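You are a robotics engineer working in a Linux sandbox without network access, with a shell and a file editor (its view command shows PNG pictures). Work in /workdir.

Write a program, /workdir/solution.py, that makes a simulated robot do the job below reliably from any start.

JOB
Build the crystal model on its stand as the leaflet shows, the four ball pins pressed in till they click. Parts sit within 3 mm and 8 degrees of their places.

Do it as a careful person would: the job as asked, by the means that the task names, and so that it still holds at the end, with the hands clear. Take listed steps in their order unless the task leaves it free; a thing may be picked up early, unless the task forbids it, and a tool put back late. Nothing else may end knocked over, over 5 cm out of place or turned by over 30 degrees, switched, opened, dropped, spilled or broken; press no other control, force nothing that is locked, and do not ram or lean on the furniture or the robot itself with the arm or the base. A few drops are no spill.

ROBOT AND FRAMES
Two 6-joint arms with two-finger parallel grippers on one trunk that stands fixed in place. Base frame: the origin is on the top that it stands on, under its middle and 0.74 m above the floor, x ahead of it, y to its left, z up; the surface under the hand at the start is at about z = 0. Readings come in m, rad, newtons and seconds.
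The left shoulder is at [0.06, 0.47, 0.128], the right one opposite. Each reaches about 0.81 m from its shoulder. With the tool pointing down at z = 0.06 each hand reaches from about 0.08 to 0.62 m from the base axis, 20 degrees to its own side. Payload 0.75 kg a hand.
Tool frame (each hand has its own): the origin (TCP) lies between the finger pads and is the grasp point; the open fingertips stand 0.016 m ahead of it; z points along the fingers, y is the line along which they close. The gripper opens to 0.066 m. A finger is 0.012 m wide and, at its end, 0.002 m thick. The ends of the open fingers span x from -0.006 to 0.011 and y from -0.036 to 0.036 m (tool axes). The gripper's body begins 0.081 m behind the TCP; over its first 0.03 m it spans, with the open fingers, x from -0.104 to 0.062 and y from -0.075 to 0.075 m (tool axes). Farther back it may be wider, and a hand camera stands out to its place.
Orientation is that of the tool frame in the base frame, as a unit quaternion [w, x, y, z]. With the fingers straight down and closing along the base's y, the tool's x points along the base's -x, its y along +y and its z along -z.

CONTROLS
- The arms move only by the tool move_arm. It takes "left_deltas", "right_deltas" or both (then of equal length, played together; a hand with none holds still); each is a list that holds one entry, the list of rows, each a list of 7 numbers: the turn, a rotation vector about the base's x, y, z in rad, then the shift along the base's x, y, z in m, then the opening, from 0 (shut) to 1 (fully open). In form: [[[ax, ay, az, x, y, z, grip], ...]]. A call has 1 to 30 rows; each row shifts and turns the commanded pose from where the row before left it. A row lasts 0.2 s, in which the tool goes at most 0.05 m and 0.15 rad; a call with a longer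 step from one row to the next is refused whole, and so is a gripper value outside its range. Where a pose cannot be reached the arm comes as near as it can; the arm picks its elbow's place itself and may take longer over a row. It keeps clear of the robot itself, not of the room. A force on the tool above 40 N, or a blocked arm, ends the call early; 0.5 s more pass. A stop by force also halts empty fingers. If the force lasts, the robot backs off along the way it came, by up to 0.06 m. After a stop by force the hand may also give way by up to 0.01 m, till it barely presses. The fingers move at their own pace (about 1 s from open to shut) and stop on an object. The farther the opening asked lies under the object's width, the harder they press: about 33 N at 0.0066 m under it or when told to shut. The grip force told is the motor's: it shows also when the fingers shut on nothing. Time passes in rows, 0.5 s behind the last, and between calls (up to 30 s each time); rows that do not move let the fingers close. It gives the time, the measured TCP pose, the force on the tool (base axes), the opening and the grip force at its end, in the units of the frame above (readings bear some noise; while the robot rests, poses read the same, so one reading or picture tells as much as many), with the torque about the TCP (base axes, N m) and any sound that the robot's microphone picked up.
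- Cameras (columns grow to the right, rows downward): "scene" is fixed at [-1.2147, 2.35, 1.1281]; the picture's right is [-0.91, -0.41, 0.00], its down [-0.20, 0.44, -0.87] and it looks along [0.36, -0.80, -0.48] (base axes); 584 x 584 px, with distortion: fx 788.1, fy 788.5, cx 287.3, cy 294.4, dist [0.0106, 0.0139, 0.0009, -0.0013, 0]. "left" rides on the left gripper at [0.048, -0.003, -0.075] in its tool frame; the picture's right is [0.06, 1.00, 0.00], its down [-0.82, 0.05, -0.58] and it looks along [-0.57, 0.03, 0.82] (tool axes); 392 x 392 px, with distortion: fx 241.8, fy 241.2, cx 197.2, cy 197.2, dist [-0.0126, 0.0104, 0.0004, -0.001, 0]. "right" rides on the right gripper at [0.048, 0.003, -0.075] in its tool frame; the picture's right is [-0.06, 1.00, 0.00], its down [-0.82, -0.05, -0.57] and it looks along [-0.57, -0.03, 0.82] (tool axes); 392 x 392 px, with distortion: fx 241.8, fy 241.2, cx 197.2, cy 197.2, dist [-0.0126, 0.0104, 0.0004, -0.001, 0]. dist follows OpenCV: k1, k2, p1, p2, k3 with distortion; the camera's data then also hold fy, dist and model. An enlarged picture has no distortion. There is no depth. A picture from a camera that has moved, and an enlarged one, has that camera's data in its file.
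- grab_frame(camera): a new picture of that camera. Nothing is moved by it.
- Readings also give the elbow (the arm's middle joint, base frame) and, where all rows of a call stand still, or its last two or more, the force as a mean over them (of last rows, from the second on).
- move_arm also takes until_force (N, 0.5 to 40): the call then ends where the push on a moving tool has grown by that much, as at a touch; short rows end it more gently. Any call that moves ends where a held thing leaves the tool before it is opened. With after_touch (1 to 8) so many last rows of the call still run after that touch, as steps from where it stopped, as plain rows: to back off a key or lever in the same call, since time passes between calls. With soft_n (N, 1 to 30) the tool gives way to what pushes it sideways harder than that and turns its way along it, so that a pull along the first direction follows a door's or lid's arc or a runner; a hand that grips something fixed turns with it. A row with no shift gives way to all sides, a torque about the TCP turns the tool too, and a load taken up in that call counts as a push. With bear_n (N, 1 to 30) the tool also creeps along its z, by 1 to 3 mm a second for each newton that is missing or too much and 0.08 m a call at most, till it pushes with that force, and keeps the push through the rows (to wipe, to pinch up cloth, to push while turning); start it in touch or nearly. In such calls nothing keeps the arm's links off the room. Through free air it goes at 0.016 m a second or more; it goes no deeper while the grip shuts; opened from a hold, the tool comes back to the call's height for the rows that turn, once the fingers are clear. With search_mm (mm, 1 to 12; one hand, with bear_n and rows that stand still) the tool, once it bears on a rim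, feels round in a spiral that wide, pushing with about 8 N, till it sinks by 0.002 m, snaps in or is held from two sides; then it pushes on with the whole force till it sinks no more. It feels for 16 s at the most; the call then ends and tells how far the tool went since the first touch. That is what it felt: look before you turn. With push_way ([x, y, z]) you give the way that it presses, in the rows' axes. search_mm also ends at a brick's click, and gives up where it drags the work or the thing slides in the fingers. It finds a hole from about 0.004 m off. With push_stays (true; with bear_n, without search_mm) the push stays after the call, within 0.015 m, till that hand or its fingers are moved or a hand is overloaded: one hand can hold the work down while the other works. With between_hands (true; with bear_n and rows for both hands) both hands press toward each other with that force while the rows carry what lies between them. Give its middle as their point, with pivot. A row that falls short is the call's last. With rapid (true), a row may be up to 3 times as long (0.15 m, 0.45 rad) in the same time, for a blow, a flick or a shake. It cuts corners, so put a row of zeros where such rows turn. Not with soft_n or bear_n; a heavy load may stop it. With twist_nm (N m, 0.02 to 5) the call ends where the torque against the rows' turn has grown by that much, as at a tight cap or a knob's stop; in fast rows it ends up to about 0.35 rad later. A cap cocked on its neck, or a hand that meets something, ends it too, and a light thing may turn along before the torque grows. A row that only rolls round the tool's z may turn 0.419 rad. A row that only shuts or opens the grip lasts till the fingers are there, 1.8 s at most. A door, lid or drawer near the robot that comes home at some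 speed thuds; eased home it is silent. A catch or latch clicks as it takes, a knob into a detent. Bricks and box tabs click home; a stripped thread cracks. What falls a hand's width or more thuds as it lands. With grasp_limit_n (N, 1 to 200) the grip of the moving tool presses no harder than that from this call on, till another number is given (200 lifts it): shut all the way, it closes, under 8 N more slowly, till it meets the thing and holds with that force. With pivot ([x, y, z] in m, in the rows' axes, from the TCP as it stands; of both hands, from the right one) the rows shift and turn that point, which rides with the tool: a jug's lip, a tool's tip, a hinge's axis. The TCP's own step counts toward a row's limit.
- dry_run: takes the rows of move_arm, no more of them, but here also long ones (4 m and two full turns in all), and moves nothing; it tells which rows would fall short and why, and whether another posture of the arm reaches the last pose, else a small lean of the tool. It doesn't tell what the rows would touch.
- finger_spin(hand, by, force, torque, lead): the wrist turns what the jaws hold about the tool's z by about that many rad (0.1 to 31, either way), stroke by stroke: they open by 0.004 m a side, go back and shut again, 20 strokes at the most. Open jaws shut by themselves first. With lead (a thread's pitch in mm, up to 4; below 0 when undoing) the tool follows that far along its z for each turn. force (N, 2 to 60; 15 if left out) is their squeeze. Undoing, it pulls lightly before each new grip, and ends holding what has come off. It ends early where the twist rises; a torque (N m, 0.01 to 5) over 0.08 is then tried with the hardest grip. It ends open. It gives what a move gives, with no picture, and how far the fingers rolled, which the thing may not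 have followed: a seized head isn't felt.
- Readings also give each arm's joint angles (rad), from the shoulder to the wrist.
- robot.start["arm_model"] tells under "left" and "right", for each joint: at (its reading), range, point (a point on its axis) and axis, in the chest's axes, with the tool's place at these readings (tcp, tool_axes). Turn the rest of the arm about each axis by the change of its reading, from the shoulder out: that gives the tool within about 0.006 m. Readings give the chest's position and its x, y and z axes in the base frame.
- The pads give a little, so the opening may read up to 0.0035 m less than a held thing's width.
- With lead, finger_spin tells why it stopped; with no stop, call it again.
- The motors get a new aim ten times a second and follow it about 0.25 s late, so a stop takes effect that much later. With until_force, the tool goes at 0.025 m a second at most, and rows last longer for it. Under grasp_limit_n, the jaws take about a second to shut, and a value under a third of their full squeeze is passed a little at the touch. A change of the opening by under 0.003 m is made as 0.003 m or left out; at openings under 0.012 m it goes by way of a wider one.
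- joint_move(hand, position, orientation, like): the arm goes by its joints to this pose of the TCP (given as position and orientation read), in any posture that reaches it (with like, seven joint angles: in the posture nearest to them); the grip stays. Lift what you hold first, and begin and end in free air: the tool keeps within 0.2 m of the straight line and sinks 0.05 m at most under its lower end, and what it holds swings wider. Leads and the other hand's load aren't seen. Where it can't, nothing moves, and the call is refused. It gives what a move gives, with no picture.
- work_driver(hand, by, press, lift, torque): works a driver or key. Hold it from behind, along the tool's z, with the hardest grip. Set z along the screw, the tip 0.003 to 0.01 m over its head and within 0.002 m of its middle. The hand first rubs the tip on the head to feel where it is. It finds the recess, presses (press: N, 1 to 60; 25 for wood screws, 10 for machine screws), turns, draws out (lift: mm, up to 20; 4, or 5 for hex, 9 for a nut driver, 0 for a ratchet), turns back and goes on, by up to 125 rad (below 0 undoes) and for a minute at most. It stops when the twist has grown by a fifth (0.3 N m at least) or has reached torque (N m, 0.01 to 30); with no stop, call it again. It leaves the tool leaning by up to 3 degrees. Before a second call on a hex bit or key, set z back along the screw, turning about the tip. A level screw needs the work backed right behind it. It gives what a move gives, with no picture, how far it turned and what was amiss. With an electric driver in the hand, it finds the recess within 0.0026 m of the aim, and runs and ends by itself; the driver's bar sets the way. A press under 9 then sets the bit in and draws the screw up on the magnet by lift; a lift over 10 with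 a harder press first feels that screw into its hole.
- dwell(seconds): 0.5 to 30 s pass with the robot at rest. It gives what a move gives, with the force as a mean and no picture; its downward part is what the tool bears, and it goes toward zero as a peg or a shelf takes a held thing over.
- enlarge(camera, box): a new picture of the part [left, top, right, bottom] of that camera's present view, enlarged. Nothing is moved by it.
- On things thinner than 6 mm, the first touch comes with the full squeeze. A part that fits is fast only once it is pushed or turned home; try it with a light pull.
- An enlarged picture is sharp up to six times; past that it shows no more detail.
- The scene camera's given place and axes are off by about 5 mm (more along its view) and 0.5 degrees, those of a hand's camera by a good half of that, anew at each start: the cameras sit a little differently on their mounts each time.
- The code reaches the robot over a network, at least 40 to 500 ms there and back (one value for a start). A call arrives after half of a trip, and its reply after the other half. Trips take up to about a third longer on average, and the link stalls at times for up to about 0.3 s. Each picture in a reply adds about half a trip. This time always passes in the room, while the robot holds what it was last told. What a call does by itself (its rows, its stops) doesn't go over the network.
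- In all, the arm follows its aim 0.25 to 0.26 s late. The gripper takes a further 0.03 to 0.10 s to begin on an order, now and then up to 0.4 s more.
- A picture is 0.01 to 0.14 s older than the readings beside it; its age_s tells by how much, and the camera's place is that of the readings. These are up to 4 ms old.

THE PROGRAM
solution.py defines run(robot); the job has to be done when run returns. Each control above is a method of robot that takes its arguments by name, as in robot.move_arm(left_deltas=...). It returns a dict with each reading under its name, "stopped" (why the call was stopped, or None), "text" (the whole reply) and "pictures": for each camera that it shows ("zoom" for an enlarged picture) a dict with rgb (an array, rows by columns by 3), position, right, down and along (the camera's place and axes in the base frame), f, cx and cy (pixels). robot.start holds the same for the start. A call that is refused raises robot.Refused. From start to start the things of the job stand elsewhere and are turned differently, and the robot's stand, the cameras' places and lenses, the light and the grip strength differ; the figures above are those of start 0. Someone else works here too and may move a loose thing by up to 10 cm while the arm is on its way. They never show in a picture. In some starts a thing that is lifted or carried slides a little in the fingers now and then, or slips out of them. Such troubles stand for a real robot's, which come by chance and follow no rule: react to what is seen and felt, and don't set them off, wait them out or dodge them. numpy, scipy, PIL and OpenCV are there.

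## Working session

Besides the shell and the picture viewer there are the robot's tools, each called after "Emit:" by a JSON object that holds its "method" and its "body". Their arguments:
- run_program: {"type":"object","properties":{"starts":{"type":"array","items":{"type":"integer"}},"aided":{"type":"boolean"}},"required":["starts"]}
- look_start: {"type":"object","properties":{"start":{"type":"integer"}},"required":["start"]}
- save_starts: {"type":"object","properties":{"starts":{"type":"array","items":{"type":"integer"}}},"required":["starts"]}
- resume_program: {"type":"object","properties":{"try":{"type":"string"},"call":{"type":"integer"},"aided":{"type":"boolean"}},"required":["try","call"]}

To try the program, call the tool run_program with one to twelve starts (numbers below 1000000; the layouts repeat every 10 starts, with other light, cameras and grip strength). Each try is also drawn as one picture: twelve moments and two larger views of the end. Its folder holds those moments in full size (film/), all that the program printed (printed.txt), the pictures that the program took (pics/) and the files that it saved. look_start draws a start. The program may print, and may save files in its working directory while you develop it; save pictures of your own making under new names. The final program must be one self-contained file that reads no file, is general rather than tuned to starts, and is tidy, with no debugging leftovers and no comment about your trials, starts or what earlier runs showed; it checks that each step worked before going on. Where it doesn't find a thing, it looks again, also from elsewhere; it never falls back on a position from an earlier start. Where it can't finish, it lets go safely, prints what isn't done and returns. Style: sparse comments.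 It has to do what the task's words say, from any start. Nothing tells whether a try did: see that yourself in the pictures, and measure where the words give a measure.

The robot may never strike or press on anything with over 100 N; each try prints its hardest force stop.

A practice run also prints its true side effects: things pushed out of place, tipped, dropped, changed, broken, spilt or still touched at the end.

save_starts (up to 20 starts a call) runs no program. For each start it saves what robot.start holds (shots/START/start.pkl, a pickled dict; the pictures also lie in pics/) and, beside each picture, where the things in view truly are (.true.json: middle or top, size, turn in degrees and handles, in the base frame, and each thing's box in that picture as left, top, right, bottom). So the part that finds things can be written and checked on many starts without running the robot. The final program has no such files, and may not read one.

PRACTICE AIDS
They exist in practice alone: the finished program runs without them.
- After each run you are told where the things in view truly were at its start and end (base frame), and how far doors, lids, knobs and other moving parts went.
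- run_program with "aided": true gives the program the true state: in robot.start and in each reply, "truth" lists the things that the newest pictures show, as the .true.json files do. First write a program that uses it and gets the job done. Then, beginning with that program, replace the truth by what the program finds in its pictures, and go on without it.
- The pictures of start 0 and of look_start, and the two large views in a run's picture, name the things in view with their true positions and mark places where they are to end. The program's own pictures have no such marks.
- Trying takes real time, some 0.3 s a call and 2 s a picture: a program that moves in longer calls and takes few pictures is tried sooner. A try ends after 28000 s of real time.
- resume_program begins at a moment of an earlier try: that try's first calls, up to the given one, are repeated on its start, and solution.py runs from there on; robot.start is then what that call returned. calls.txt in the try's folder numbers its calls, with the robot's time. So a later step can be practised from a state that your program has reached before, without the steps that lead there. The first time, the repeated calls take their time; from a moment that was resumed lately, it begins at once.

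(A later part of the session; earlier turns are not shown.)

```bash
cd /workdir; cat src/h_build.py
```

```text
# ---------------------------------------------------------------- the job

# Bearing, reach and height of the hand, then extra wrist pitch, side swing and roll.
SURVEY = [(-0.45, 0.3, 0.26, 0, 0, 1.4), (-0.1, 0.36, 0.26, 0, 0.2, 1.5), (0.25, 0.3, 0.24, 0.2, -0.1, 1.6),
          (0.55, 0.38, 0.28, -0.15, 0.1, 1.4), (0.85, 0.3, 0.25, 0, 0, 1.7), (1.2, 0.3, 0.26, 0.1, -0.2, 1.4),
          (1.2, 0.24, 0.24, 0.25, 0, 0.4), (0.6, 0.22, 0.26, 0.3, 0, -0.3), (1.2, 0.32, 0.27, 0, 0, -1.4),
          (0.9, 0.4, 0.25, -0.1, 0.2, -1.6), (0.55, 0.3, 0.24, 0, -0.2, -1.4), (0.2, 0.38, 0.27, 0.1, 0, -1.7),
          (-0.2, 0.3, 0.24, -0.2, 0.1, -1.5)]
PARKED = (0, 0.3, 0.28, 0, 0, 0)
RAISED = np.array([0, -0.12, 0, 0, 0, 0])
# Wrist joints for the close looks at the stand.
STAND_WRISTS = [(0.6, 1.3, -2.2), (-0.5, 1.0, -2.6), (0, 1.7, -0.4), (0.6, 1.1, 2.6), (-0.6, 1.3, 2.2)]


def posture(arm, bearing, reach, z, pitch, side, roll):
    R = about(2, arm.sign * bearing)
    T = pose(arm.shoulder * [1, 1, 0] + R @ [reach, 0, z], R @ np.diag([-1.0, 1, -1]))
    return arm.joints_for(T)[0] + [0, 0, 0, side, pitch, roll]


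def unseen_side(views, X):
    """A low direction from X that shows what these pictures do not, on the arm's side if that will do."""
    sides = circle(24)
    known = np.max([np.abs(sides @ unit(view.eye - X)) for view in views], 0)
    return sides[np.argmin(known + 0.05 * sides @ unit(X - views[0].arm.shoulder))] + 0.5 * UP


class Builder:
    def __init__(self, robot):
        self.robot, self.bench = robot, Bench()
        self.arms = [Arm(robot, "left"), Arm(robot, "right")]
        self.active = self.lost = None
        self.attempts, self.silent_pins, self.searched, self.rng = 0, 0, False, np.random.default_rng(0)

    # ------------------------------------------------------------ moving and looking

    def use(self, arm):
        if self.active not in (arm, None):
            self.active.follow(route(self.bench, self.active, posture(self.active, *PARKED)))
        self.active = arm

    def travel(self, arm, q):
        self.use(arm)
        arm.follow(route(self.bench, arm, q))

    def arm_for(self, X):
        return min(self.arms, key=lambda arm: norm(X - arm.shoulder) - 0.2 * (arm is self.active))

    def picture(self, arm, spheres=None):
        """A picture of the whole view, or enlarged around some spheres."""
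        camera = self.robot.start["pictures"][arm.side]
        size = side = len(camera["rgb"])
        corner = np.zeros(2)
        if spheres is not None:
            X = (spheres[:, None, :3] + spheres[:, None, 3:] * globe(40)).reshape(-1, 3)
            X = apply(inv(arm.camera_at(arm.q, arm.reading @ arm.mount)), X)
            uv = (X[:, :2] / X[:, 2:].clip(0.01) * camera["f"] + [camera["cx"], camera["cy"]]).clip(0, size)
            side = np.clip(np.ptp(uv, axis=0).max(), size / 5, size)
            corner = ((uv.min(0) + uv.max(0) - side) / 2).clip(0, size - side)
        box = [int(v) for v in (*corner, *(corner.astype(int) + side))]
        return View(arm, self.robot.enlarge(camera=arm.side, box=box)["pictures"]["zoom"])

    def look_at(self, arm, X, radius, earlier=(), wanted=None):
        """Takes a picture of a place, from a wanted direction or else from a new one."""
        def penalty(ways):
            if wanted is not None:
                return 4 * angle(ways, wanted)
            alike = sum(8 * (0.62 - angle(ways, view.eye - X)).clip(0) for view in earlier)
            return alike + 6 * (angle(ways, UP) - 0.35 - 0.15 * len(earlier)).clip(0)

        if not arm.held:
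            arm.grip = 1.0
        distances = np.array([0.23, 0.29, 0.37]) + 0.6 * max(radius - 0.07, 0)
        self.travel(arm, viewpoint(self.bench, arm, X, distances, penalty))
        return self.picture(arm, np.array([[*X, radius]]))

    def sweep(self, arm, variety=0.0):
        for *entry, roll in SURVEY:
            arm.follow([posture(arm, *entry, roll + self.rng.uniform(-variety, variety))])
            yield self.picture(arm)

    # ------------------------------------------------------------ the survey

    def survey(self):
        for arm in self.arms:
            arm.follow([arm.joints_for(shifted(arm.tool(), [-0.03, -0.03 * arm.sign, 0.03]))[0], posture(arm, *PARKED)])
        calibrations = [self.calibrate(arm) for arm in self.arms]
        self.align(calibrations)
        for arm, calibration in zip(self.arms, calibrations):
            plate = Fit(plate_outline, pose(apply(arm.base(), arm.shoulder) * [1, 1, 0]), calibration.views,
                        [1e-4, 1e-4, 0.03, 0.01, 0.01, 1e-4], 0.015)
            self.bench.set_arm(arm.side, plate.T)
            self.bench.set_tray(arm.side, search_tray(calibration.views))
        self.bench.set_leaflet(search_leaflet([view for c in calibrations for view in c.views]).T)
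        for calibration in calibrations:
            self.take_stock(calibration.views)

    def calibrate(self, arm):
        calibration, views = Calibration(arm), list(self.sweep(arm))
        arm.cast = colour_cast(views)
        for view in views:
            calibration.add(view)
        calibration.rematch()
        tray = search_tray(views)
        for view in views:
            fit = Fit(tray_outline, tray, [view], [0.005] * 3 + [0.003] * 3)
            if fit.support > 0.7:
                calibration.add_board(view, fit, tray)
        calibration.solve(5)
        stand, sightings = search_stand(views, np.array([0.32, 0.0]), 0.3), 0
        for wrist in 2 * STAND_WRISTS:
            fit = self.circle_stand(arm, stand, wrist)
            if fit:
                stand, sightings = flat(*planar(fit.T)), sightings + 1
                calibration.add(fit.view)
                calibration.add_board(fit.view, fit, stand)
                calibration.solve(4)
            if sightings == len(STAND_WRISTS):
                break
        calibration.rematch()
        arm.follow([arm.q + RAISED, posture(arm, *PARKED)])
        if sightings < 2:
            raise Halt("the stand was not found")
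        return calibration

    def circle_stand(self, arm, stand, wrist):
        T = pose(stand[:3, 3] + 0.03 * UP - TURNS @ (LENS + 0.29 * about(1, -0.28) @ UP), TURNS)
        q, usable = arm.joints_for(T)
        q = min(q[usable & (T[:, 2, 3] > CRUISE + 0.025)], key=lambda q: norm(q[3:] - wrist), default=arm.q)
        arm.follow([arm.q + RAISED, q + RAISED, q])
        return self.sight_stand(arm, self.picture(arm, placed(stand, np.c_[RODS + DECK * UP, [0.055] * 5])), stand)

    def sight_stand(self, arm, view, guess):
        """Fits the stand in this picture, or else searches a wide one for it."""
        fitted, blockers = self.bench.fitted, self.bench.before_stand(arm)
        fit, enough = fit_stand(view, guess, fitted, blockers), 0.6 - 0.005 * len(fitted)
        if fit.support < enough:
            view = self.picture(arm)
            fit = fit_stand(view, search_stand([view], guess[:2, 3], 0.24, planar(guess)[2], fitted), fitted, blockers)
        fit.view = view
        note("stand", fit.support, fit.points, fit.hits, offset(fit.T, guess) * 1000)  #D
        landmarks = sum(fit.hits.get(layer, 0) for layer in ("brass", *RADIUS))
        return fit if fit.support > enough and landmarks > 10 else None

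    def align(self, calibrations):
        """Shifts both arms' frames halfway toward each other, so that they agree on the stand."""
        states = [calibration.last_board() for calibration in calibrations]
        for i, wrist in zip((0, 1, 0, 1), STAND_WRISTS):
            arm = self.arms[i]
            fit = self.circle_stand(arm, flat(*states[i]), wrist)
            arm.follow([arm.q + RAISED, posture(arm, *PARKED)])
            if fit and norm(offset(fit.T, flat(*states[i]))[2:5] * [0.1, 1, 1]) < 0.004:
                break
            states[i] = planar(fit.T) if fit else states[i]
        one, other = states
        other[2] -= np.round((other[2] - one[2]) / (np.pi / 2)) * np.pi / 2
        self.bench.stand = flat(*(one + other) / 2)
        note("align", (one - other) * 1000)  #D
        for calibration, state in zip(calibrations, (one, other)):
            calibration.arm.origin = self.bench.stand @ inv(flat(*state))
            for view in calibration.views:
                view.place()

    def take_stock(self, views, near=None):
        y = -0.3 * views[0].arm.sign
        low, high = ((-0.05, y - 0.35), (0.62, y + 0.35)) if near is None else (near - 0.25, near + 0.25)
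        self.bench.review_balls(views, 3 if near is None else 2)
        for kind in (SPINDLE, TUBE, FRAME):
            if self.bench.missing(kind) > 0:
                self.bench.look_for(kind, views, low, high)
        note("stock", {k.name: self.bench.missing(k) for k in KINDS if self.bench.missing(k)})  #D

    def search_near(self, X):
        arm, X, views = self.arm_for(X), X * [1, 1, 0], []
        for _ in range(3):
            views.append(self.look_at(arm, X, 0.22, views))
        self.take_stock(views, X)

    def search_all(self):
        with suppress(Halt):
            self.find_stand(self.arm_for(self.bench.site))
        for arm in self.arms:
            arm.grip = 1.0
            self.travel(arm, posture(arm, *SURVEY[0]))
            views = list(self.sweep(arm, 0.7))
            self.bench.set_tray(arm.side, search_tray(views))
            self.take_stock(views)
        self.search_near(self.bench.site)

    def find_stand(self, arm, earlier=()):
        views = list(earlier)
        for _ in range(4):
            views.append(self.look_at(arm, self.bench.site + DECK * UP, 0.12, views))
            fit = self.sight_stand(arm, views[-1], self.bench.stand)
            if fit:
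                return self.bench.move_stand(fit.T)
        raise Halt("the stand was not found")

    # ------------------------------------------------------------ picking up

    def inspect(self, part, arm):
        """Measures a loose part from two sides, or from more until its axis shows."""
        views, wanted = [], None
        while len(views) < 6:
            spheres = placed(part.T, part.kind.spheres())[:, :3]
            middle = (spheres.mean(0) + part.place) / 2
            views.append(self.look_at(arm, middle, max(0.06, norm(spheres - middle).max() + 0.035), views, wanted))
            if len(views) < 2:
                continue
            self.bench.review_balls(views)
            kind, blockers = part.kind, self.bench.blockers(part.place)
            fit = fit_part(views, kind, part.T, 0.08, 0.001 if kind.layer in RADIUS else 0.003, blockers)
            note("inspect", part.kind.name, fit.T[:3, 3] * 1000, fit.T[:3, 2], fit.support, keep=("inspect", part.kind, fit.T, views))  #D
            alone = [credit(fit_part([view], kind, fit.T, 0.02, 0.001, blockers), [view], kind) for view in views]
            found = credit(fit, views, kind) > 0.42 or min(alone) > 0.65
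            if part not in self.bench.loose or (not found and len(views) > 2):
                self.bench.forget(part)
                raise Missing(part.place)
            if not found:
                continue
            part.T = fit.T
            if kind.layer not in RADIUS:
                return
            if kind.layer == "red":
                axis, score = shaft_of(views[-3:], part.place, blockers)
                note("shaft", axis, score)  #D
                if score > 0.3 - 0.018 * len(views):
                    part.kind, part.T = PIN, aimed(part.T, axis)
                    return
            bead = GREEN if kind is GREEN else RED
            axis, score = axis_of(views, bead, part.place, UP, np.pi / 2)
            sight = max((unit(view.eye - part.place) @ axis for view in views), key=abs)
            note("bore", axis, score, sight)  #D
            if score > 0.46 - 0.03 * len(views) and (abs(sight) > 0.6 or len(views) > 4):
                part.kind, part.T = bead, aimed(part.T, axis)
                return
            hint = score > 0.22 and abs(sight) < 0.6 and (wanted is None or abs(unit(wanted) @ axis) < 0.95)
            wanted = axis * np.sign(sight) if hint else unseen_side(views, part.place)
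        raise Halt(f"a {part.kind.name} could not be made out")

    def plan_for(self, part, goals):
        """A way straight to the stand, or else to a place on the table from which there is one."""
        bench, kind = self.bench, part.kind
        options = {arm: grasps(bench, arm, part) for arm in self.arms}
        bench.forget(part)
        try:
            plans = [self.reachable_plan(arm, kind, options[arm], goals) for arm in self.arms]
            direct = min(filter(None, plans), key=lambda plan: plan.cost, default=None)
            if direct and direct.cost < 7:
                return direct
            takers = sorted(self.arms, key=lambda arm: min(norm(goal.T[:3, 3] - arm.shoulder) for goal in goals))
            for taker, giver in ((taker, giver) for taker in takers for giver in takers if options[giver]):
                for rest in resting_goals(bench, kind, giver, taker):
                    first = self.reachable_plan(giver, kind, options[giver], [rest])
                    second = first and best_plan(bench, taker, kind, grasps(bench, taker, Part(kind, rest.T)), goals)
                    if second and (not direct or max(first.cost, second.cost) < direct.cost - 2):
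                        return first
            if not direct:
                raise Halt(f"no way was found to take a {kind.name} to the stand")
            return direct
        finally:
            bench.loose.append(part)

    def reachable_plan(self, arm, kind, options, goals):
        """The best plan whose grasp the robot itself allows; others are struck from the options."""
        while plan := best_plan(self.bench, arm, kind, options, goals):
            tool = plan.grasp.tool
            path = arm.joints_for(np.array([backed(tool, BACK_OFF), backed(tool, -0.002), lifted(arm, tool)]))[0]
            if foot_room(arm, path, plan.grasp.gap).min() > 0.025:
                return plan
            self.use(arm)
            if abs(arm.gap - plan.grasp.gap) > 0.003:
                arm.set_gap(plan.grasp.gap)
            if arm.can_follow([path[0] + 2 * RAISED, *path]):
                return plan
            note("refused grasp", path[1], foot_room(arm, path, plan.grasp.gap) * 1000)  #D
            options[:] = [grasp for grasp in options if norm(offset(grasp.tool, tool) * [1, 1, 1, 8, 8, 8]) > 0.12]
        return None

    def pick(self, part, arm, grasp):
        kind, tool = part.kind, grasp.tool
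        self.use(arm)
        arm.set_gap(grasp.gap)
        self.travel(arm, arm.joints_for(backed(tool, BACK_OFF))[0])
        view = self.picture(arm, placed(part.T, kind.spheres() + [0, 0, 0, 0.008]))
        fit = fit_part([view], kind, part.T, 0.01, 0.002, self.bench.blockers(part.place))
        note("last look", fit.support, offset(fit.T, part.T) * 1000, keep=("last", kind, fit.T, [view]))  #D
        if fit.support < 0.5:
            part.doubted_by = arm
            raise Halt(f"the {kind.name} is no longer where it was")
        tool = shifted(tool, (fit.T[:3, 3] - part.place) * [1, 1, 0.5])
        if not arm.approach(tool, min(0.004, 0.0155 - grasp.depth)):
            arm.glide(backed(tool, BACK_OFF))
            raise Halt(f"the fingers did not get around the {kind.name}")
        arm.held, arm.hold, arm.width, self.attempts = kind, grasp.hold, grasp.width, 0
        arm.set_gap(0)
        note("gripped", arm.gap * 1000, offset(arm.tool(), tool) * 1000, arm.force)  #D
        if arm.has_lost() or arm.gap > grasp.width + 0.0025:
            arm.held = None
            arm.set_gap(grasp.gap)
            arm.glide(backed(tool, BACK_OFF))
            raise Halt(f"the fingers missed the {kind.name}")
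        arm.first_gap = arm.gap
        self.bench.forget(part)
        arm.glide(lifted(arm, tool))

    def measure_hold(self, arm, cones=(0.45, 1.2)):
        """Finds how the part sits in the fingers, and tells whether that showed clearly."""
        kind, T = arm.held, arm.tool() @ arm.hold
        if arm.has_lost():
            raise Halt(f"the {kind.name} has left the fingers")
        for cone in cones:
            view = self.picture(arm, placed(T, kind.spheres() + [0, 0, 0, 0.008 + 0.4 * cone * kind.foot]))
            found, clear = fit_held(view, kind, T, arm.tool() @ pose([PAD_X, 0, 0.006]), cone)
            note("hold", clear, offset(inv(arm.tool()) @ found, inv(arm.tool()) @ T) * 1000, keep=("hold", kind, found, [view]))  #D
            arm.hold = inv(arm.tool()) @ found
            if clear:
                return True
        if kind is FRAME and arm.gap < arm.first_gap - 0.0008:  # its bar has rolled over: the frame hangs down
            tips = pose([arm.hold[0, 3], 0, 0.012])
            arm.hold = tips @ pose(R=swing(apply(inv(tips), arm.hold[:3, 3]), UP)) @ inv(tips) @ arm.hold
        return False

    # ------------------------------------------------------------ setting down

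    def hover(self, arm, plan):
        return arm.joints_for(shifted(plan.T, plan.goal.rise * UP) @ inv(arm.hold))[0]

    def plan_held(self, arm, goals):
        return best_plan(self.bench, arm, arm.held, [Grasp(0, arm.hold)], goals)

    def lower(self, arm, T, height, step=0.012, free=True):
        tool = shifted(T, height * UP) @ inv(arm.hold)
        arm.glide(tool, step, free)
        return tool

    def release(self, arm):
        gap, arm.held = arm.held.width + RELEASE_PLAY, None
        arm.set_gap(gap)

    def put_down(self, arm, goal=None):
        """Lays the held part on the table: at the goal if it can, or else wherever there is room."""
        bench, kind = self.bench, arm.held
        self.measure_hold(arm, (0.45,))
        goals = chain([goal] * bool(goal), resting_goals(bench, kind, arm, arm, arm.hold))
        plan = next(filter(None, (self.plan_held(arm, [goal]) for goal in goals)), None)
        if not plan:
            raise Halt(f"there is no room to put the {kind.name} down")
        self.travel(arm, self.hover(arm, plan))
        self.measure_hold(arm, (0.45,))
        self.lower(arm, plan.T, plan.fall + 0.008)
        self.lower(arm, plan.T, plan.fall - 0.001, 0.006, False)
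        note("put down", plan.T[:3, 3], offset(arm.tool() @ arm.hold, plan.T) * 1000, arm.force)  #D
        self.release(arm)
        bench.loose.append(Part(kind, plan.T, -0.8))
        arm.glide(shifted(arm.tool(), LIFT * UP))

    def goals(self, kind, seats):
        entry = (SOCKET_TOP if kind is PIN else ROD_TOP) + kind.foot - seats[0][2]
        fall = 0.0 if kind in (PIN, FRAME) else np.clip(entry - 0.025, 0, 0.07)
        return [Goal(self.bench.stand @ pose(seat), entry + HOVER, fall) for seat in seats]

    def mount(self, arm, seats):
        """Threads the held part on its rod, or sets it in its socket, and lets go."""
        bench, kind = self.bench, arm.held
        self.attempts += 1
        clear = self.measure_hold(arm)
        if kind is PIN or not clear:
            self.find_stand(arm)
            clear = self.measure_hold(arm) or clear or isinstance(kind, Bead)
        plan = self.plan_held(arm, self.goals(kind, seats))
        if not plan or not clear or self.attempts > 5:
            return self.put_down(arm)
        self.travel(arm, self.hover(arm, plan))
        if not self.measure_hold(arm) and self.attempts % 2:
            raise Halt(f"the {kind.name} cannot be made out in the fingers")
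        if angle(arm.hold[:3, 2], plan.grasp.hold[:3, 2]) > 0.05 + 0.04 * self.attempts:
            raise Halt(f"the {kind.name} has turned in the fingers")
        seat, entry = inv(bench.stand) @ plan.T, plan.goal.rise - HOVER
        T = self.stand_below(arm) @ seat
        feet = CORNERS if kind is FRAME else CENTRE - kind.foot * UP
        self.line_up(arm, T, entry, feet)
        self.enter(arm, T, entry, feet)
        self.lower(arm, T, plan.fall + (-0.002 if kind is PIN else 0.001), 0.012, False)
        note("down", plan.fall, offset(arm.tool() @ arm.hold, T) * 1000, arm.force)  #D
        self.release(arm)
        del arm.failed_grasps[-1:]
        part = Part(kind, bench.stand @ seat)
        bench.loose.append(part)
        arm.glide(shifted(T, max(plan.goal.rise, 0.03) * UP) @ inv(arm.hold), 0.02)
        self.finish(part, seat[:3, 3], [self.picture(arm, placed(T, kind.spheres() + [0, 0, 0, 0.015]))])

    def stand_below(self, arm):
        """The stand's pose as this hand sees it from where it hovers."""
        view, spread = self.picture(arm), (0.002, 0.002, 0.01, 0.002, 0.002, 0.0007)
        fit = fit_stand(view, self.bench.stand, self.bench.fitted, self.bench.before_stand(arm), spread)
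        note("hover stand", fit.support, fit.points, fit.hits, offset(fit.T, self.bench.stand) * 1000, keep=("stand", None, fit.T, [view]))  #D
        if fit.support > 0.5:
            self.bench.move_stand(fit.T)
            return fit.T
        if self.attempts < 2:
            self.find_stand(arm)
            raise Halt("the stand was not where it had been")
        return self.bench.stand

    def line_up(self, arm, T, entry, feet):
        """Brings the part's feet just above their places, anew if it slides in the fingers meanwhile."""
        for _ in range(3):
            before = apply(arm.hold, feet)
            arm.settle(self.lower(arm, T, entry + 0.005), before)
            self.measure_hold(arm, (0.45,))
            if norm(apply(arm.hold, feet) - before).max() < 0.0015:
                break

    def enter(self, arm, T, entry, feet):
        """Starts the part on its rod or in its socket. The joints stick, so this may take a second push."""
        for push in (0.012, 0.019):
            self.lower(arm, T, entry - push, 0.006, False)
            self.measure_hold(arm, (0.45,))
            miss = apply(inv(T) @ arm.tool() @ arm.hold, feet) - feet
            depth, aside = entry - miss[:, 2].max(), norm(miss[:, :2]).max()
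            note("entered", (miss - entry * UP) * 1000, arm.force)  #D
            if aside > 0.004 or depth < 0.0015:
                break
            if depth > 0.0035:
                return
        arm.glide(shifted(arm.tool(), 0.025 * UP))
        raise Halt(f"the {arm.held.name} did not go on")

    def finish(self, part, seat, views):
        """Presses a pin home, and checks that the part has come to rest in its seat."""
        bench, kind = self.bench, part.kind
        if kind is PIN and not any(arm.clicked for arm in self.arms):
            self.press(part)
            views = [self.picture(self.active, np.array([[*part.place, 0.03]]))]
        seated = aimed(pose(seat, (inv(bench.stand) @ part.T)[:3, :3]), UP * np.sign(part.T[2, 2]))
        for look in range(4):
            if look or not views:
                self.find_stand(self.arm_for(part.place), views)
                views.append(self.picture(self.active, placed(bench.stand @ seated, kind.spheres() + [0, 0, 0, 0.015])))
            T = bench.stand @ seated
            fit = fit_part(views[-1:], kind, T, 0.03, 0.002, bench.blockers(part.place))
            note("seated", fit.support, fit.points, offset(fit.T, T) * 1000, keep=("seated", kind, fit.T, views))  #D
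            if fit.support > 0.55 and norm(offset(fit.T, T)[3:] * [0.7, 0.7, 1]) < 0.003:
                self.silent_pins += kind is PIN and not any(arm.clicked for arm in self.arms)
                self.arms[0].clicked = self.arms[1].clicked = False
                bench.forget(part)
                return bench.fitted.append(Part(kind, seated))
        bench.forget(part)
        raise Missing(part.place)

    def press(self, part):
        arm, tool = pressing_pose(self.bench, sorted(self.arms, key=lambda arm: arm is not self.active), part)
        arm.grip = (PIN.width + RELEASE_PLAY) / FULL_GAP
        self.travel(arm, arm.joints_for(shifted(tool, 0.03 * UP))[0])
        views = [self.picture(arm, np.array([[*part.place, 0.035]]))]
        fit = fit_part(views, PIN, shifted(part.T, 0.004 * UP), 0, 0.003, self.bench.blockers(part.place))
        note("pin top", fit.support, offset(fit.T, part.T)[3:] * 1000, keep=("top", PIN, fit.T, views))  #D
        if fit.support < 0.5:
            self.bench.forget(part)
            raise Missing(part.place)
        arm.set_gap(PRESS_GAP)
        over = shifted(tool, 0.7 * (fit.T[:3, 3] - part.place) * [1, 1, 0] + 0.013 * UP)
        arm.glide(over)
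        arm.settle(over, PRESSED, 0.001)
        arm.glide(tool, 0.006, False)
        try:
            arm.push_down(PRESSED)
        finally:
            arm.glide(shifted(tool, 0.03 * UP))
        if not arm.clicked and part.setbacks < 2:
            raise Halt("the pin did not click")

    # ------------------------------------------------------------ the steps

    def open_seats(self, places, z):
        return [seat for seat in places + z * UP if all(norm(part.place - seat) > 0.005 for part in self.bench.fitted)]

    def advance(self, kind, seats):
        """Does the next thing that brings a part of this kind to one of the seats."""
        bench, arm = self.bench, self.active
        if arm and arm.has_lost():
            self.release(arm)
            self.lost = arm.tool()[:3, 3]
        if arm and arm.held:
            return self.mount(arm, seats)
        if self.lost is not None:
            place, self.lost = self.lost, None
            return self.search_near(place)
        parts = [part for part in bench.loose if part.kind.layer == kind.layer]
        for part, seat in product(parts, seats):
            if part.kind is kind and norm((part.place - apply(bench.stand, seat)) * [1, 1, 0.5]) < 0.008:
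                part.T, part.setbacks = pose(apply(bench.stand, seat), part.T[:3, :3]), part.setbacks + 1
                return self.finish(part, seat, [])
        efforts = [part.setbacks + 2.5 * (part.kind is not kind) + norm(part.place - bench.site) for part in parts]
        part = parts[np.argmin(efforts)] if parts else None
        if part and part.setbacks > 4:  # what is known of the loose parts may be wrong
            bench.loose, part = [], None
        if not part or ((part.kind is not kind or part.setbacks > 2) and bench.missing(kind) > 0 and not self.searched):
            self.searched = True
            return self.search_all()
        part.setbacks += 1
        self.inspect(part, part.doubted_by or self.arm_for(part.place))
        if part.kind is not kind or bench.threaded(part):
            return
        goals = self.goals(kind, seats)
        plan = self.plan_for(part, goals)
        note("plan", plan.arm.side, plan.cost, plan.grasp.cost, "lean", np.degrees(angle(plan.grasp.tool[:3, 2], -UP)), plan.grasp.hold[:3, 2], plan.grasp.hold[:3, 3] * 1000, plan.grasp.gap, plan.T[:3, 3], plan.fall)  #D
        self.searched = self.arms[0].clicked = self.arms[1].clicked = False
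        plan.arm.failed_grasps.append(plan.grasp.tool)  # until the part has arrived
        self.pick(part, plan.arm, plan.grasp)
        if not any(plan.goal is goal for goal in goals):
            self.put_down(plan.arm, plan.goal)
            plan.arm.failed_grasps.pop()

    def build(self):
        try:
            self.survey()
        except Halt:
            self.survey()
        for kind, places, z in STEPS:
            trouble = f"no {kind.name} was found"
            for _ in range(8 * len(places) + 12):
                seats = self.open_seats(places, z)
                if not seats:
                    break
                note("====", kind.name, len(seats))  #D
                try:
                    self.advance(kind, seats)
                except Halt as halt:
                    note("HALT", halt)  #D
                    trouble, self.lost = halt, halt.place
            if self.open_seats(places, z):
                raise Halt(trouble)

    def withdraw(self):
        """Lays down whatever is still held, and takes the hands away."""
        for _ in range(3):
            try:
                if self.active and self.active.has_lost():
                    self.release(self.active)
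                if self.active and self.active.held:
                    self.put_down(self.active)
                return self.use(None)
            except Halt as halt:
                print(f"While withdrawing: {halt}.")


def run(robot):
    builder = Builder(robot)
    try:
        builder.build()
    except Halt as halt:
        print(f"Stopped, because {halt}.")
    finally:
        left = [f"{len(seats)} x {kind.name} not fitted" for kind, *where in STEPS
                if (seats := builder.open_seats(*where))]
        if builder.silent_pins:
            left.append(f"{builder.silent_pins} x {PIN.name} not heard to click")
        print(f"Not done: {', '.join(left)}." if left else "The model is built, and all four pins have clicked.")
        builder.withdraw()
```

```bash
cd /workdir; cat src/a_base.py src/b_arm.py src/c_xkit.py
```

```text
"""Builds the perovskite cell on its stand, in the leaflet's order.

Both hand cameras first survey the table; those pictures also calibrate the arms. Each part is then measured
where it lies, gripped so that the same hold suits the stand, measured again in the hand, fitted and checked.
Lengths are in m, poses are 4 x 4 matrices in the base frame, and a part's own z is its bore or shaft.
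"""
from collections import namedtuple
from contextlib import suppress
from functools import lru_cache
from itertools import chain, product

import cv2
import numpy as np
from scipy import ndimage
from scipy.spatial.transform import Rotation

UP = np.array([0.0, 0.0, 1.0])
NOTHING = np.zeros((0, 4))


# ---------------------------------------------------------------- geometry

def norm(v):
    return np.linalg.norm(v, axis=-1)


def unit(v):
    v = np.asarray(v, float)
    return v / np.maximum(norm(v), 1e-12)[..., None]


def angle(a, b):
    return np.arccos(np.clip(np.sum(unit(a) * unit(b), -1), -1, 1))


def rot(v):
    v = np.array(v, float)
    return Rotation.from_rotvec(v.reshape(-1, 3)).as_matrix().reshape(v.shape[:-1] + (3, 3))


def rotvec(R):
    return Rotation.from_matrix(R).as_rotvec()


def about(axis, a):
    a = np.asarray(a, float)
    i, j = (axis + 1) % 3, (axis + 2) % 3
    R = np.zeros(a.shape + (3, 3))
    R[..., axis, axis] = 1
    R[..., i, i] = R[..., j, j] = np.cos(a)
    R[..., j, i] = np.sin(a)
    R[..., i, j] = -R[..., j, i]
    return R


def swing(a, b):
    """The smallest rotation that takes direction a to direction b."""
    return rot(unit(np.cross(a, b) + [1e-10, 0, 0]) * angle(a, b)[..., None])


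def pose(p=(0, 0, 0), R=np.eye(3)):
    p = np.asarray(p, float)
    T = np.zeros(np.broadcast_shapes(p.shape[:-1], R.shape[:-2]) + (4, 4))
    T[..., :3, :3], T[..., :3, 3], T[..., 3, 3] = R, p, 1
    return T


def pointing(p, axis):
    return pose(p, swing(UP, axis))


def inv(T):
    R = np.swapaxes(T[..., :3, :3], -1, -2)
    return pose(-(R @ T[..., :3, 3:])[..., 0], R)


def apply(T, X):
    X = np.asarray(X, float)
    shift = T[..., :3, 3] if X.ndim == 1 or T.ndim == 2 else T[..., None, :3, 3]
    return X @ np.swapaxes(T[..., :3, :3], -1, -2) + shift


def shifted(T, d):
    return pose(T[..., :3, 3] + d, T[..., :3, :3])


def backed(T, distance):
    return shifted(T, -distance * T[..., :3, 2])


def nudged(T, x):
    return pose(T[:3, 3] + x[3:], rot(x[:3]) @ T[:3, :3])


def offset(T, ref):
    return np.r_[rotvec(T[:3, :3] @ ref[:3, :3].T), T[:3, 3] - ref[:3, 3]]


def flat(x, y, yaw, z=0.0):
    return pose(np.stack(np.broadcast_arrays(x, y, z), -1), about(2, yaw))


def planar(T):
    return np.r_[T[:2, 3], np.arctan2(T[1, 0], T[0, 0])]


def heading(a):
    return about(2, a)[..., 0]


def circle(n):
    return heading((np.arange(n) + 0.5) * 2 * np.pi / n)


def globe(n, share=1.0):
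    """Evenly spread directions, or the share of them that is nearest to straight up."""
    k = np.arange(n * share) + 0.5
    z = 1 - 2 * k / n
    return heading(k * 2.399963) * np.sqrt(1 - z * z)[:, None] + z[:, None] * UP


# ---------------------------------------------------------------- arms

UPPER_ARM, FOREARM, HAND = np.array([0.05955, 0.0, 0.3]), 0.3, 0.19974
WRIST_TO_TOOL = np.array([[0.0, 0, 1], [0, 1, 0], [-1, 0, 0]])
Q_LOW = np.array([-2.0, -1.3, 0.5, -2.6, 0.3, -2.98])
Q_HIGH = np.array([2.0, 1.17, 2.92, 2.6, 2.1, 2.98])
SAG = np.array([0, 0.0028, 0.0017, 0.011, 0.011, 0.0])           # rad per N m of gravity
GIVE = np.array([0, 0.004, 0.0027, 0.015, 0.015, 0.0])           # rad per N m of a push
FRICTION = np.array([0.003, 0.016, 0.007, 0.003, 0.003, 0.003])  # rad by which a joint trails its command
FULL_GAP = 0.066
# Spread of the calibration: joint offsets, joint flex, base turn and shift, camera turn and shift.
CAL_SPREAD = np.r_[0.03, 0.03, 0.03, 0.08, 0.08, 0.08, 1e-4, 0.003, 0.005, 0.01, 0.01, 0.01,
                   0.02, 0.02, 0.002, 0.015, 0.015, 0.01, [0.006] * 3, [0.004] * 3]


class Halt(Exception):
    """A step cannot go on as planned."""
    place = None


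class OutOfReach(Halt):
    """The robot has held an arm back from its own body."""


class Missing(Halt):
    """A part is no longer at the place where it was."""

    def __init__(self, place):
        super().__init__("a part has gone from its place")
        self.place = place


def camera_pose(picture):
    return pose(picture["position"], rot(rotvec(np.array([picture[axis] for axis in ("right", "down", "along")]).T)))


class Arm:
    def __init__(self, robot, side):
        model = robot.start["arm_model"][side]
        self.robot, self.side = robot, side
        self.shoulder = np.add(robot.start["chest position"], model["point"][1])
        self.sign = np.sign(model["axis"][0][2])
        self.cal, self.origin, self.friction = np.zeros(len(CAL_SPREAD)), np.eye(4), FRICTION
        self.grip, self.cast = 1.0, (0.0, 0.0)
        self.held = self.hold = self.width = self.first_gap = None
        self.clicked, self.failed_grasps = False, []
        self.read(robot.start)
        self.mount = inv(self.reading) @ camera_pose(robot.start["pictures"][side])
        self.sync()

    def read(self, reply):
        w, x, y, z = reply[self.side + "_orientation"]
        self.reading = pose(reply[self.side + "_position"], Rotation.from_quat([x, y, z, w]).as_matrix())
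        self.q = np.delete(reply[self.side + "_joint angles"], 2)
        self.gap = reply[self.side + "_finger_gap"]
        self.force = np.array(reply[self.side + "_force"])

    def sync(self):
        self.command, self.in_step = self.q - SAG * self.gravity(self.q), False

    def chain(self, q):
        """The nominal tool pose, and a point on each joint's axis with that axis."""
        q, s = np.asarray(q, float), self.sign
        waist = about(2, s * q[..., 0])
        elbow = self.shoulder + waist @ about(1, q[..., 1]) @ UPPER_ARM
        fore = waist @ about(1, q[..., 1] + q[..., 2] - np.pi / 2) @ about(0, s * q[..., 3])
        wrist = elbow + FOREARM * fore[..., 0]
        hand = fore @ about(1, q[..., 4]) @ about(0, s * q[..., 5])
        shoulder = np.broadcast_to(self.shoulder, elbow.shape)
        points = np.stack([shoulder, shoulder, elbow, wrist, wrist, wrist], -2)
        axes = np.stack([s * waist[..., 2], waist[..., 1], waist[..., 1], s * fore[..., 0], fore[..., 1],
                         s * hand[..., 0]], -2)
        return pose(wrist + HAND * hand[..., 0], hand @ WRIST_TO_TOOL), points, axes

    def gravity(self, q):
        T, points, axes = self.chain(q)
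        shoulder, elbow, wrist = points[..., 1, :], points[..., 2, :], points[..., 3, :]
        torque = np.zeros(np.shape(q))
        for joints, mass, centre in ((2, 0.79, 0.3 * shoulder + 0.7 * elbow), (3, 0.8, 0.45 * elbow + 0.55 * wrist),
                                     (6, 0.75, apply(T, [-0.02, 0, -0.1]))):
            moment = np.cross(centre[..., None, :] - points, -9.81 * mass * UP)
            torque[..., :joints] += np.sum(moment * axes, -1)[..., :joints]
        return torque

    def base(self):
        return self.origin @ pose(self.shoulder + self.cal[15:18], rot(self.cal[12:15])) @ pose(-self.shoulder)

    def bend(self, q):
        return self.cal[:6] + self.cal[6:12] * self.gravity(q)

    def tool_at(self, q):
        return self.base() @ self.chain(q + self.bend(q))[0]

    def tool(self):
        return self.tool_at(self.q) @ inv(self.chain(self.q)[0]) @ self.reading

    def camera_at(self, q, reading):
        return self.tool_at(q) @ pose(self.cal[21:24], rot(self.cal[18:21])) @ inv(self.chain(q)[0]) @ reading

    def camera_twists(self, q):
        """How each calibration value turns and shifts the camera, about the base's origin."""
        T, points, axes = self.chain(q + self.bend(q))

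        def turns(axes, points):
            return np.c_[axes, np.cross(points, axes)]

        joints, still = turns(axes, points), np.zeros((3, 3))
        return np.r_[joints, joints * self.gravity(q)[:, None], turns(np.eye(3), self.shoulder),
                     np.c_[still, np.eye(3)], turns(T[:3, :3].T, T[:3, 3]), np.c_[still, T[:3, :3].T]].T

    def joints_for(self, T):
        """Joint readings at which the tool truly has the pose T, and whether they are usable."""
        T, s = inv(self.base()) @ T, self.sign
        w = T[..., :3, 3] - HAND * T[..., :3, 2] - self.shoulder
        upper, crook, d = norm(UPPER_ARM), np.arctan2(UPPER_ARM[0], UPPER_ARM[2]), norm(w)
        yaw = np.arctan2(w[..., 1], w[..., 0])
        lift = angle(w, UP) - np.arccos(np.clip((upper ** 2 + d * d - FOREARM ** 2) / (2 * upper * d), -1, 1)) - crook
        elbow = np.arccos(np.clip((d * d - upper ** 2 - FOREARM ** 2) / (2 * upper * FOREARM), -1, 1)) + crook
        fore = about(2, yaw) @ about(1, lift + elbow - np.pi / 2)
        M = np.swapaxes(fore, -1, -2) @ T[..., :3, :3] @ WRIST_TO_TOOL.T
        true = np.stack([s * yaw, lift, elbow, s * np.arctan2(M[..., 1, 0], -M[..., 2, 0]),
                         np.arccos(np.clip(M[..., 0, 0], -1, 1)), s * np.arctan2(M[..., 0, 1], M[..., 0, 2])], -1)
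        q = true - self.bend(true - self.cal[:6])
        return q, np.all((q > Q_LOW) & (q < Q_HIGH), -1)

    def rows(self, moves):
        return {self.side + "_deltas": [[[*map(float, move), float(self.grip)] for move in moves]]}

    def send(self, moves):
        for i in range(0, len(moves), 30):
            try:
                reply = self.robot.move_arm(**self.rows(moves[i:i + 30]))
            except self.robot.Refused as refusal:
                self.sync()
                raise Halt(f"a move of the {self.side} arm was refused: {refusal}") from refusal
            self.read(reply)
            self.clicked |= "snap" in reply["text"] or "click" in reply["text"]
            if reply["stopped"]:
                self.sync()
                raise Halt(f"the {self.side} arm's move ended early: {reply['stopped']}")
            if "out of reach" in reply["text"]:
                self.sync()
                raise OutOfReach(f"a place is out of the {self.side} arm's reach")

    def can_follow(self, path):
        qs = between([self.command, *(path - SAG * self.gravity(np.array(path)))], 30 // len(path))
        try:
            return "fall short" not in self.robot.dry_run(**self.rows(deltas(self.chain(qs)[0])))["text"]
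        except self.robot.Refused:
            return False

    def follow(self, path, step=0.035, free=True):
        """Moves through joint readings, with commands that lead them by the sag and the friction."""
        fine = between([self.q, *path], 24)
        run = np.r_[0, np.cumsum(self.row_shares(fine, step))]
        marks = np.linspace(0, run[-1], int(np.ceil(run[-1])) + 1)
        if run[-1] > 0.5:
            marks = np.unique(np.r_[marks, 0.35 * marks[1], run[-1] - marks[1] * np.array([0.45, 0.15, 0.04])])
        aims = np.stack([np.interp(marks, run, joint) for joint in fine.T], -1)
        ways = np.clip(np.diff(aims, axis=0) / np.diff(marks)[:, None] * run[-1] / 0.002, -1, 1)
        self.steer(aims[1:] - SAG * self.gravity(aims[1:]) + ways * self.friction)
        miss = self.q - path[-1]
        if np.abs(miss).max() > 0.08:
            self.sync()
            raise Halt(f"the {self.side} arm fell short")
        if free:
            self.friction = np.clip(self.friction - 0.12 * ways[-1] * miss * self.in_step, FRICTION / 2, 2 * FRICTION)
            self.command = self.command + (0.5 if self.in_step else 1) * miss
            self.in_step = True

    def row_shares(self, qs, step):
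        moves = deltas(self.chain(qs)[0])
        return np.maximum.reduce([norm(moves[:, 3:]) / step, norm(moves[:, :3]) / min(0.14, 4 * step),
                                  np.abs(np.diff(qs, axis=0)).max(1) / (5 * step)]) + 1e-9

    def steer(self, commands):
        commands = np.r_[[self.command], commands]
        counts = np.ceil(self.row_shares(commands, 0.047) * 0.97).astype(int)
        rows = [np.linspace(a, b, n, endpoint=False) for a, b, n in zip(commands, commands[1:], counts)]
        self.command = commands[-1]
        self.send(np.r_[deltas(self.chain(np.concatenate(rows + [commands[-1:]]))[0]), np.zeros((1, 6))])

    def straight(self, start, end, n=4):
        return self.joints_for(np.array([nudged(start, k * offset(end, start) / n) for k in range(1, n + 1)]))[0]

    def glide(self, T, step=0.012, free=True):
        self.follow(self.straight(self.tool(), T), step, free)

    def settle(self, T, point=(0, 0, 0), within=0.0007):
        """Corrects the pose until a point of the tool is over its aim."""
        for _ in range(6):
            miss = apply(self.tool(), point) - apply(T, point)
            if norm(miss * [1, 1, 0.4]).max() < within:
                break
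            self.glide(T)
            within *= 1.12

    def approach(self, T, slack):
        """Moves along the fingers to the pose, easing off at a touch, and tells whether it got within the slack."""
        with suppress(OutOfReach):
            self.glide(backed(T, 0.012))
            calm = self.force
            self.glide(T, 0.006)
            if (calm - self.force) @ T[:3, 2] > 6:
                note("touched", calm, self.force)  #D
                self.glide(backed(self.tool(), 0.001))
            else:
                self.settle(T, within=0.0012)
        return norm(offset(self.tool(), T)[3:]) < slack

    def has_lost(self):
        return self.held and self.gap < 0.78 * self.width - 0.003

    def set_gap(self, gap):
        self.grip = np.clip(gap / FULL_GAP, 0, 1)
        self.send(np.zeros((2, 6)))

    def push_down(self, point):
        """Winds up the soft joints, step by step, for a straight push at a point of the tool till something clicks."""
        T, joints, axes = self.chain(self.q + self.bend(self.q))
        wind = GIVE * np.sum(np.cross(apply(T, point) - joints, -UP) * axes, 1)
        start, q, tool, aim = self.command, self.q, self.tool(), self.tool()
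        for force in range(4, 48, 4):
            if self.clicked or norm(self.force) > 37:
                break
            aim = shifted(aim, (apply(tool, point) - apply(self.tool(), point)) * [0.7, 0.7, 0])
            self.steer([start + force * wind + self.joints_for(aim)[0] - q])
            note("push", force, self.force, (self.chain(self.q + self.bend(self.q))[0] - T)[:3, 3] * 1000)  #D
        self.steer([start])


def between(knots, n):
    return np.concatenate([np.linspace(a, b, n, endpoint=False) for a, b in zip(knots, knots[1:])] + [knots[-1:]])


def deltas(T):
    return np.c_[rotvec(T[1:, :3, :3] @ np.swapaxes(T[:-1, :3, :3], 1, 2)), np.diff(T[:, :3, 3], axis=0)]


# ---------------------------------------------------------------- the kit

CORNERS = circle(4) * 0.05 * np.sqrt(2)
SOCKETS = heading(np.arange(4) * np.pi / 2) * 0.05
CENTRE = np.zeros((1, 3))
RODS = np.r_[CORNERS, CENTRE]
TRAY_TOP, DECK, SOCKET_TOP, ROD_TOP = 0.009, 0.024, 0.0265, 0.151
ROD_ENDS = [ring("light", rod + 0.15 * UP, 0.0029) for rod in RODS]
CAUGHT_ON_RODS = np.array([pose((ROD_TOP + 0.004 - 0.055 * norm(tilt)) * UP, rot(tilt))
                           for tilt in np.r_[CENTRE, 0.1 * unit(np.r_[CORNERS, SOCKETS]), 0.2 * circle(12)]])


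def beaded(a, b, radius, spacing):
    n = int(norm(np.subtract(b, a)) / spacing) + 2
    return np.c_[np.linspace(a, b, n), np.full(n, radius)]


class Kind:
    """A sort of part: a ball, a stem or both, reaching down to its foot."""
    flips = True

    def __init__(self, name, layer, count, foot, ball=0.0, stem=0.0):
        self.name, self.layer, self.count, self.foot, self.ball, self.stem = name, layer, count, foot, ball, stem
        self.width = 2 * (stem or ball)

    def spheres(self):
        reach = (self.foot - 0.6 * self.stem) * UP
        stem = beaded(-reach, reach * self.flips, self.stem, 0.005) if self.stem else NOTHING
        return np.r_[[[0, 0, 0, self.ball]], stem]


class Bead(Kind):
    def marks(self):
        """The edges that tell its axis, for an eye on the side of +x and +z."""
        return [ring("dark", self.foot * UP, 0.00466, 18), ring("dark", (self.foot - 0.00135) * UP, 0.0035, 14)]

    def outline(self, eye):
        side = np.sign(eye[2])
        marks = self.marks() if side * unit(eye - side * self.foot * UP)[2] > 0.35 else []
        return [limb(self.layer, eye, self.ball, 0.88)] + turned(marks, toward(eye, side * UP))


class Sleeve(Kind):
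    def outline(self, eye):
        lines = flanks("any", eye, self.stem, -self.foot, self.foot, 24) + ends("any", eye, self.stem, self.foot)
        end = np.sign(eye[2]) * UP
        if unit(eye - self.foot * end) @ end > 0.4:
            lines.append(ring("dark", (self.foot - 0.0006) * end, 0.0035, 16))
        if self.ball:
            lines = [shown(line, eye, np.array([[0, 0, 0, 1.05 * self.ball]])) for line in lines]
            lines.append(shown(limb(self.layer, eye, self.ball, n=40), eye, self.spheres()[1:] * [1, 1, 1, 1.15]))
        return lines


class Pin(Kind):
    flips = False

    def marks(self):
        top, bottom, tip, eye = -0.0606, -0.0637, -0.0766, heading(0)
        return [ring("any", top * UP, 0.0055, 20, keep=lambda out: out @ eye > -0.75),
                ring("any", bottom * UP, 0.0055, 20, keep=lambda out: out @ eye > 0),
                ring("any", tip * UP, self.stem, 12, keep=lambda out: out @ eye > 0),
                *flanks("any", eye, self.stem, top + 0.007, -0.018, 8),
                *flanks("any", eye, self.stem, tip + 0.001, tip + 0.006, 3)]

    def outline(self, eye):
        ball, marks = np.array([[0, 0, 0, 1.05 * self.ball]]), turned(self.marks(), toward(eye, UP))
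        return [limb("red", eye, self.ball, 0.95)] + [shown(line, eye, ball) for line in marks]


class Frame(Kind):
    def spheres(self):
        bars = [beaded(a, b, 0.005, 0.006) for a, b in zip(CORNERS, np.roll(CORNERS, 1, 0))]
        return np.concatenate([np.c_[CORNERS, [0.008] * 4], *bars])

    def outline(self, eye):
        lines, up = [], np.sign(eye[2]) * UP
        for middle in SOCKETS:
            along = 0.75 * np.cross(UP, middle)
            for out in unit([middle, -middle]):
                edge = middle + self.stem * out
                edge = edge - 0.0034 * up * np.sign(out @ (eye - edge))
                lines.append(line("white", edge - along, edge + along, out, 14))
        for c in CORNERS:
            lines += [ring("white", c + 0.0037 * up, 0.008, 28, lambda out: (out @ c > 0) & (out @ (eye - c) < 0)),
                      ring("white", c - 0.0037 * up, 0.008, 28, lambda out: (out @ c > 0.02) & (out @ (eye - c) > 0)),
                      ring("dark", c + 0.003 * up, 0.0036, 12)]
        return lines


GREEN = Bead("green bead", "green", 8, 0.016, ball=0.017)
RED = Bead("red bead", "red", 2, 0.0137, ball=0.015)
SPINDLE = Sleeve("grey spindle", "grey", 1, 0.0363, ball=0.012, stem=0.0065)
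TUBE = Sleeve("black tube", "dark", 4, 0.03, stem=0.007)
PIN = Pin("ball pin", "red", 4, 0.078, ball=0.015, stem=0.00287)
PIN.width = 0.03
FRAME = Frame("white frame", "white", 1, 0.004, stem=0.004)
KINDS = GREEN, RED, SPINDLE, TUBE, PIN, FRAME
RADIUS = {"green": GREEN.ball, "red": RED.ball}
STEPS = [(RED, CENTRE, 0.04), (SPINDLE, CENTRE, 0.09), (GREEN, CORNERS, 0.04), (PIN, SOCKETS, 0.09),
         (TUBE, CORNERS, 0.086), (RED, CENTRE, 0.14), (FRAME, CENTRE, 0.12), (GREEN, CORNERS, 0.14)]


def deck_outline(eye):
    sockets = [ring("brass", c + SOCKET_TOP * UP, 0.00617, keep=lambda out: out @ unit(eye - c) < 0.12)
               for c in np.r_[SOCKETS, CENTRE]]
    return sockets + slab("wood", eye, 0.075, 0.075, DECK)


def tray_outline(eye):
    return slab("warm", eye, 0.1352, 0.1252, TRAY_TOP)


def leaflet_outline(eye):
    left, up, foot = np.array([0, 0.206, 0]), np.array([0.064, 0, 0.2]), 0.004 * UP
    sides = [line("white", foot + side, foot + side + up, unit(side)) for side in (left, -left)]
    return sides + [line("white", foot - 0.95 * left, foot + 0.95 * left, -unit(up), 32)]


def plate_outline(eye):
    return [line("grey", *apply(flat(0, 0, yaw), [[0.1024, -0.03, 0.012], [0.1024, 0.03, 0.012]]), heading(yaw), 8)
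            for yaw in np.arange(8) * np.pi / 4 if heading(yaw) @ eye > 0]
```

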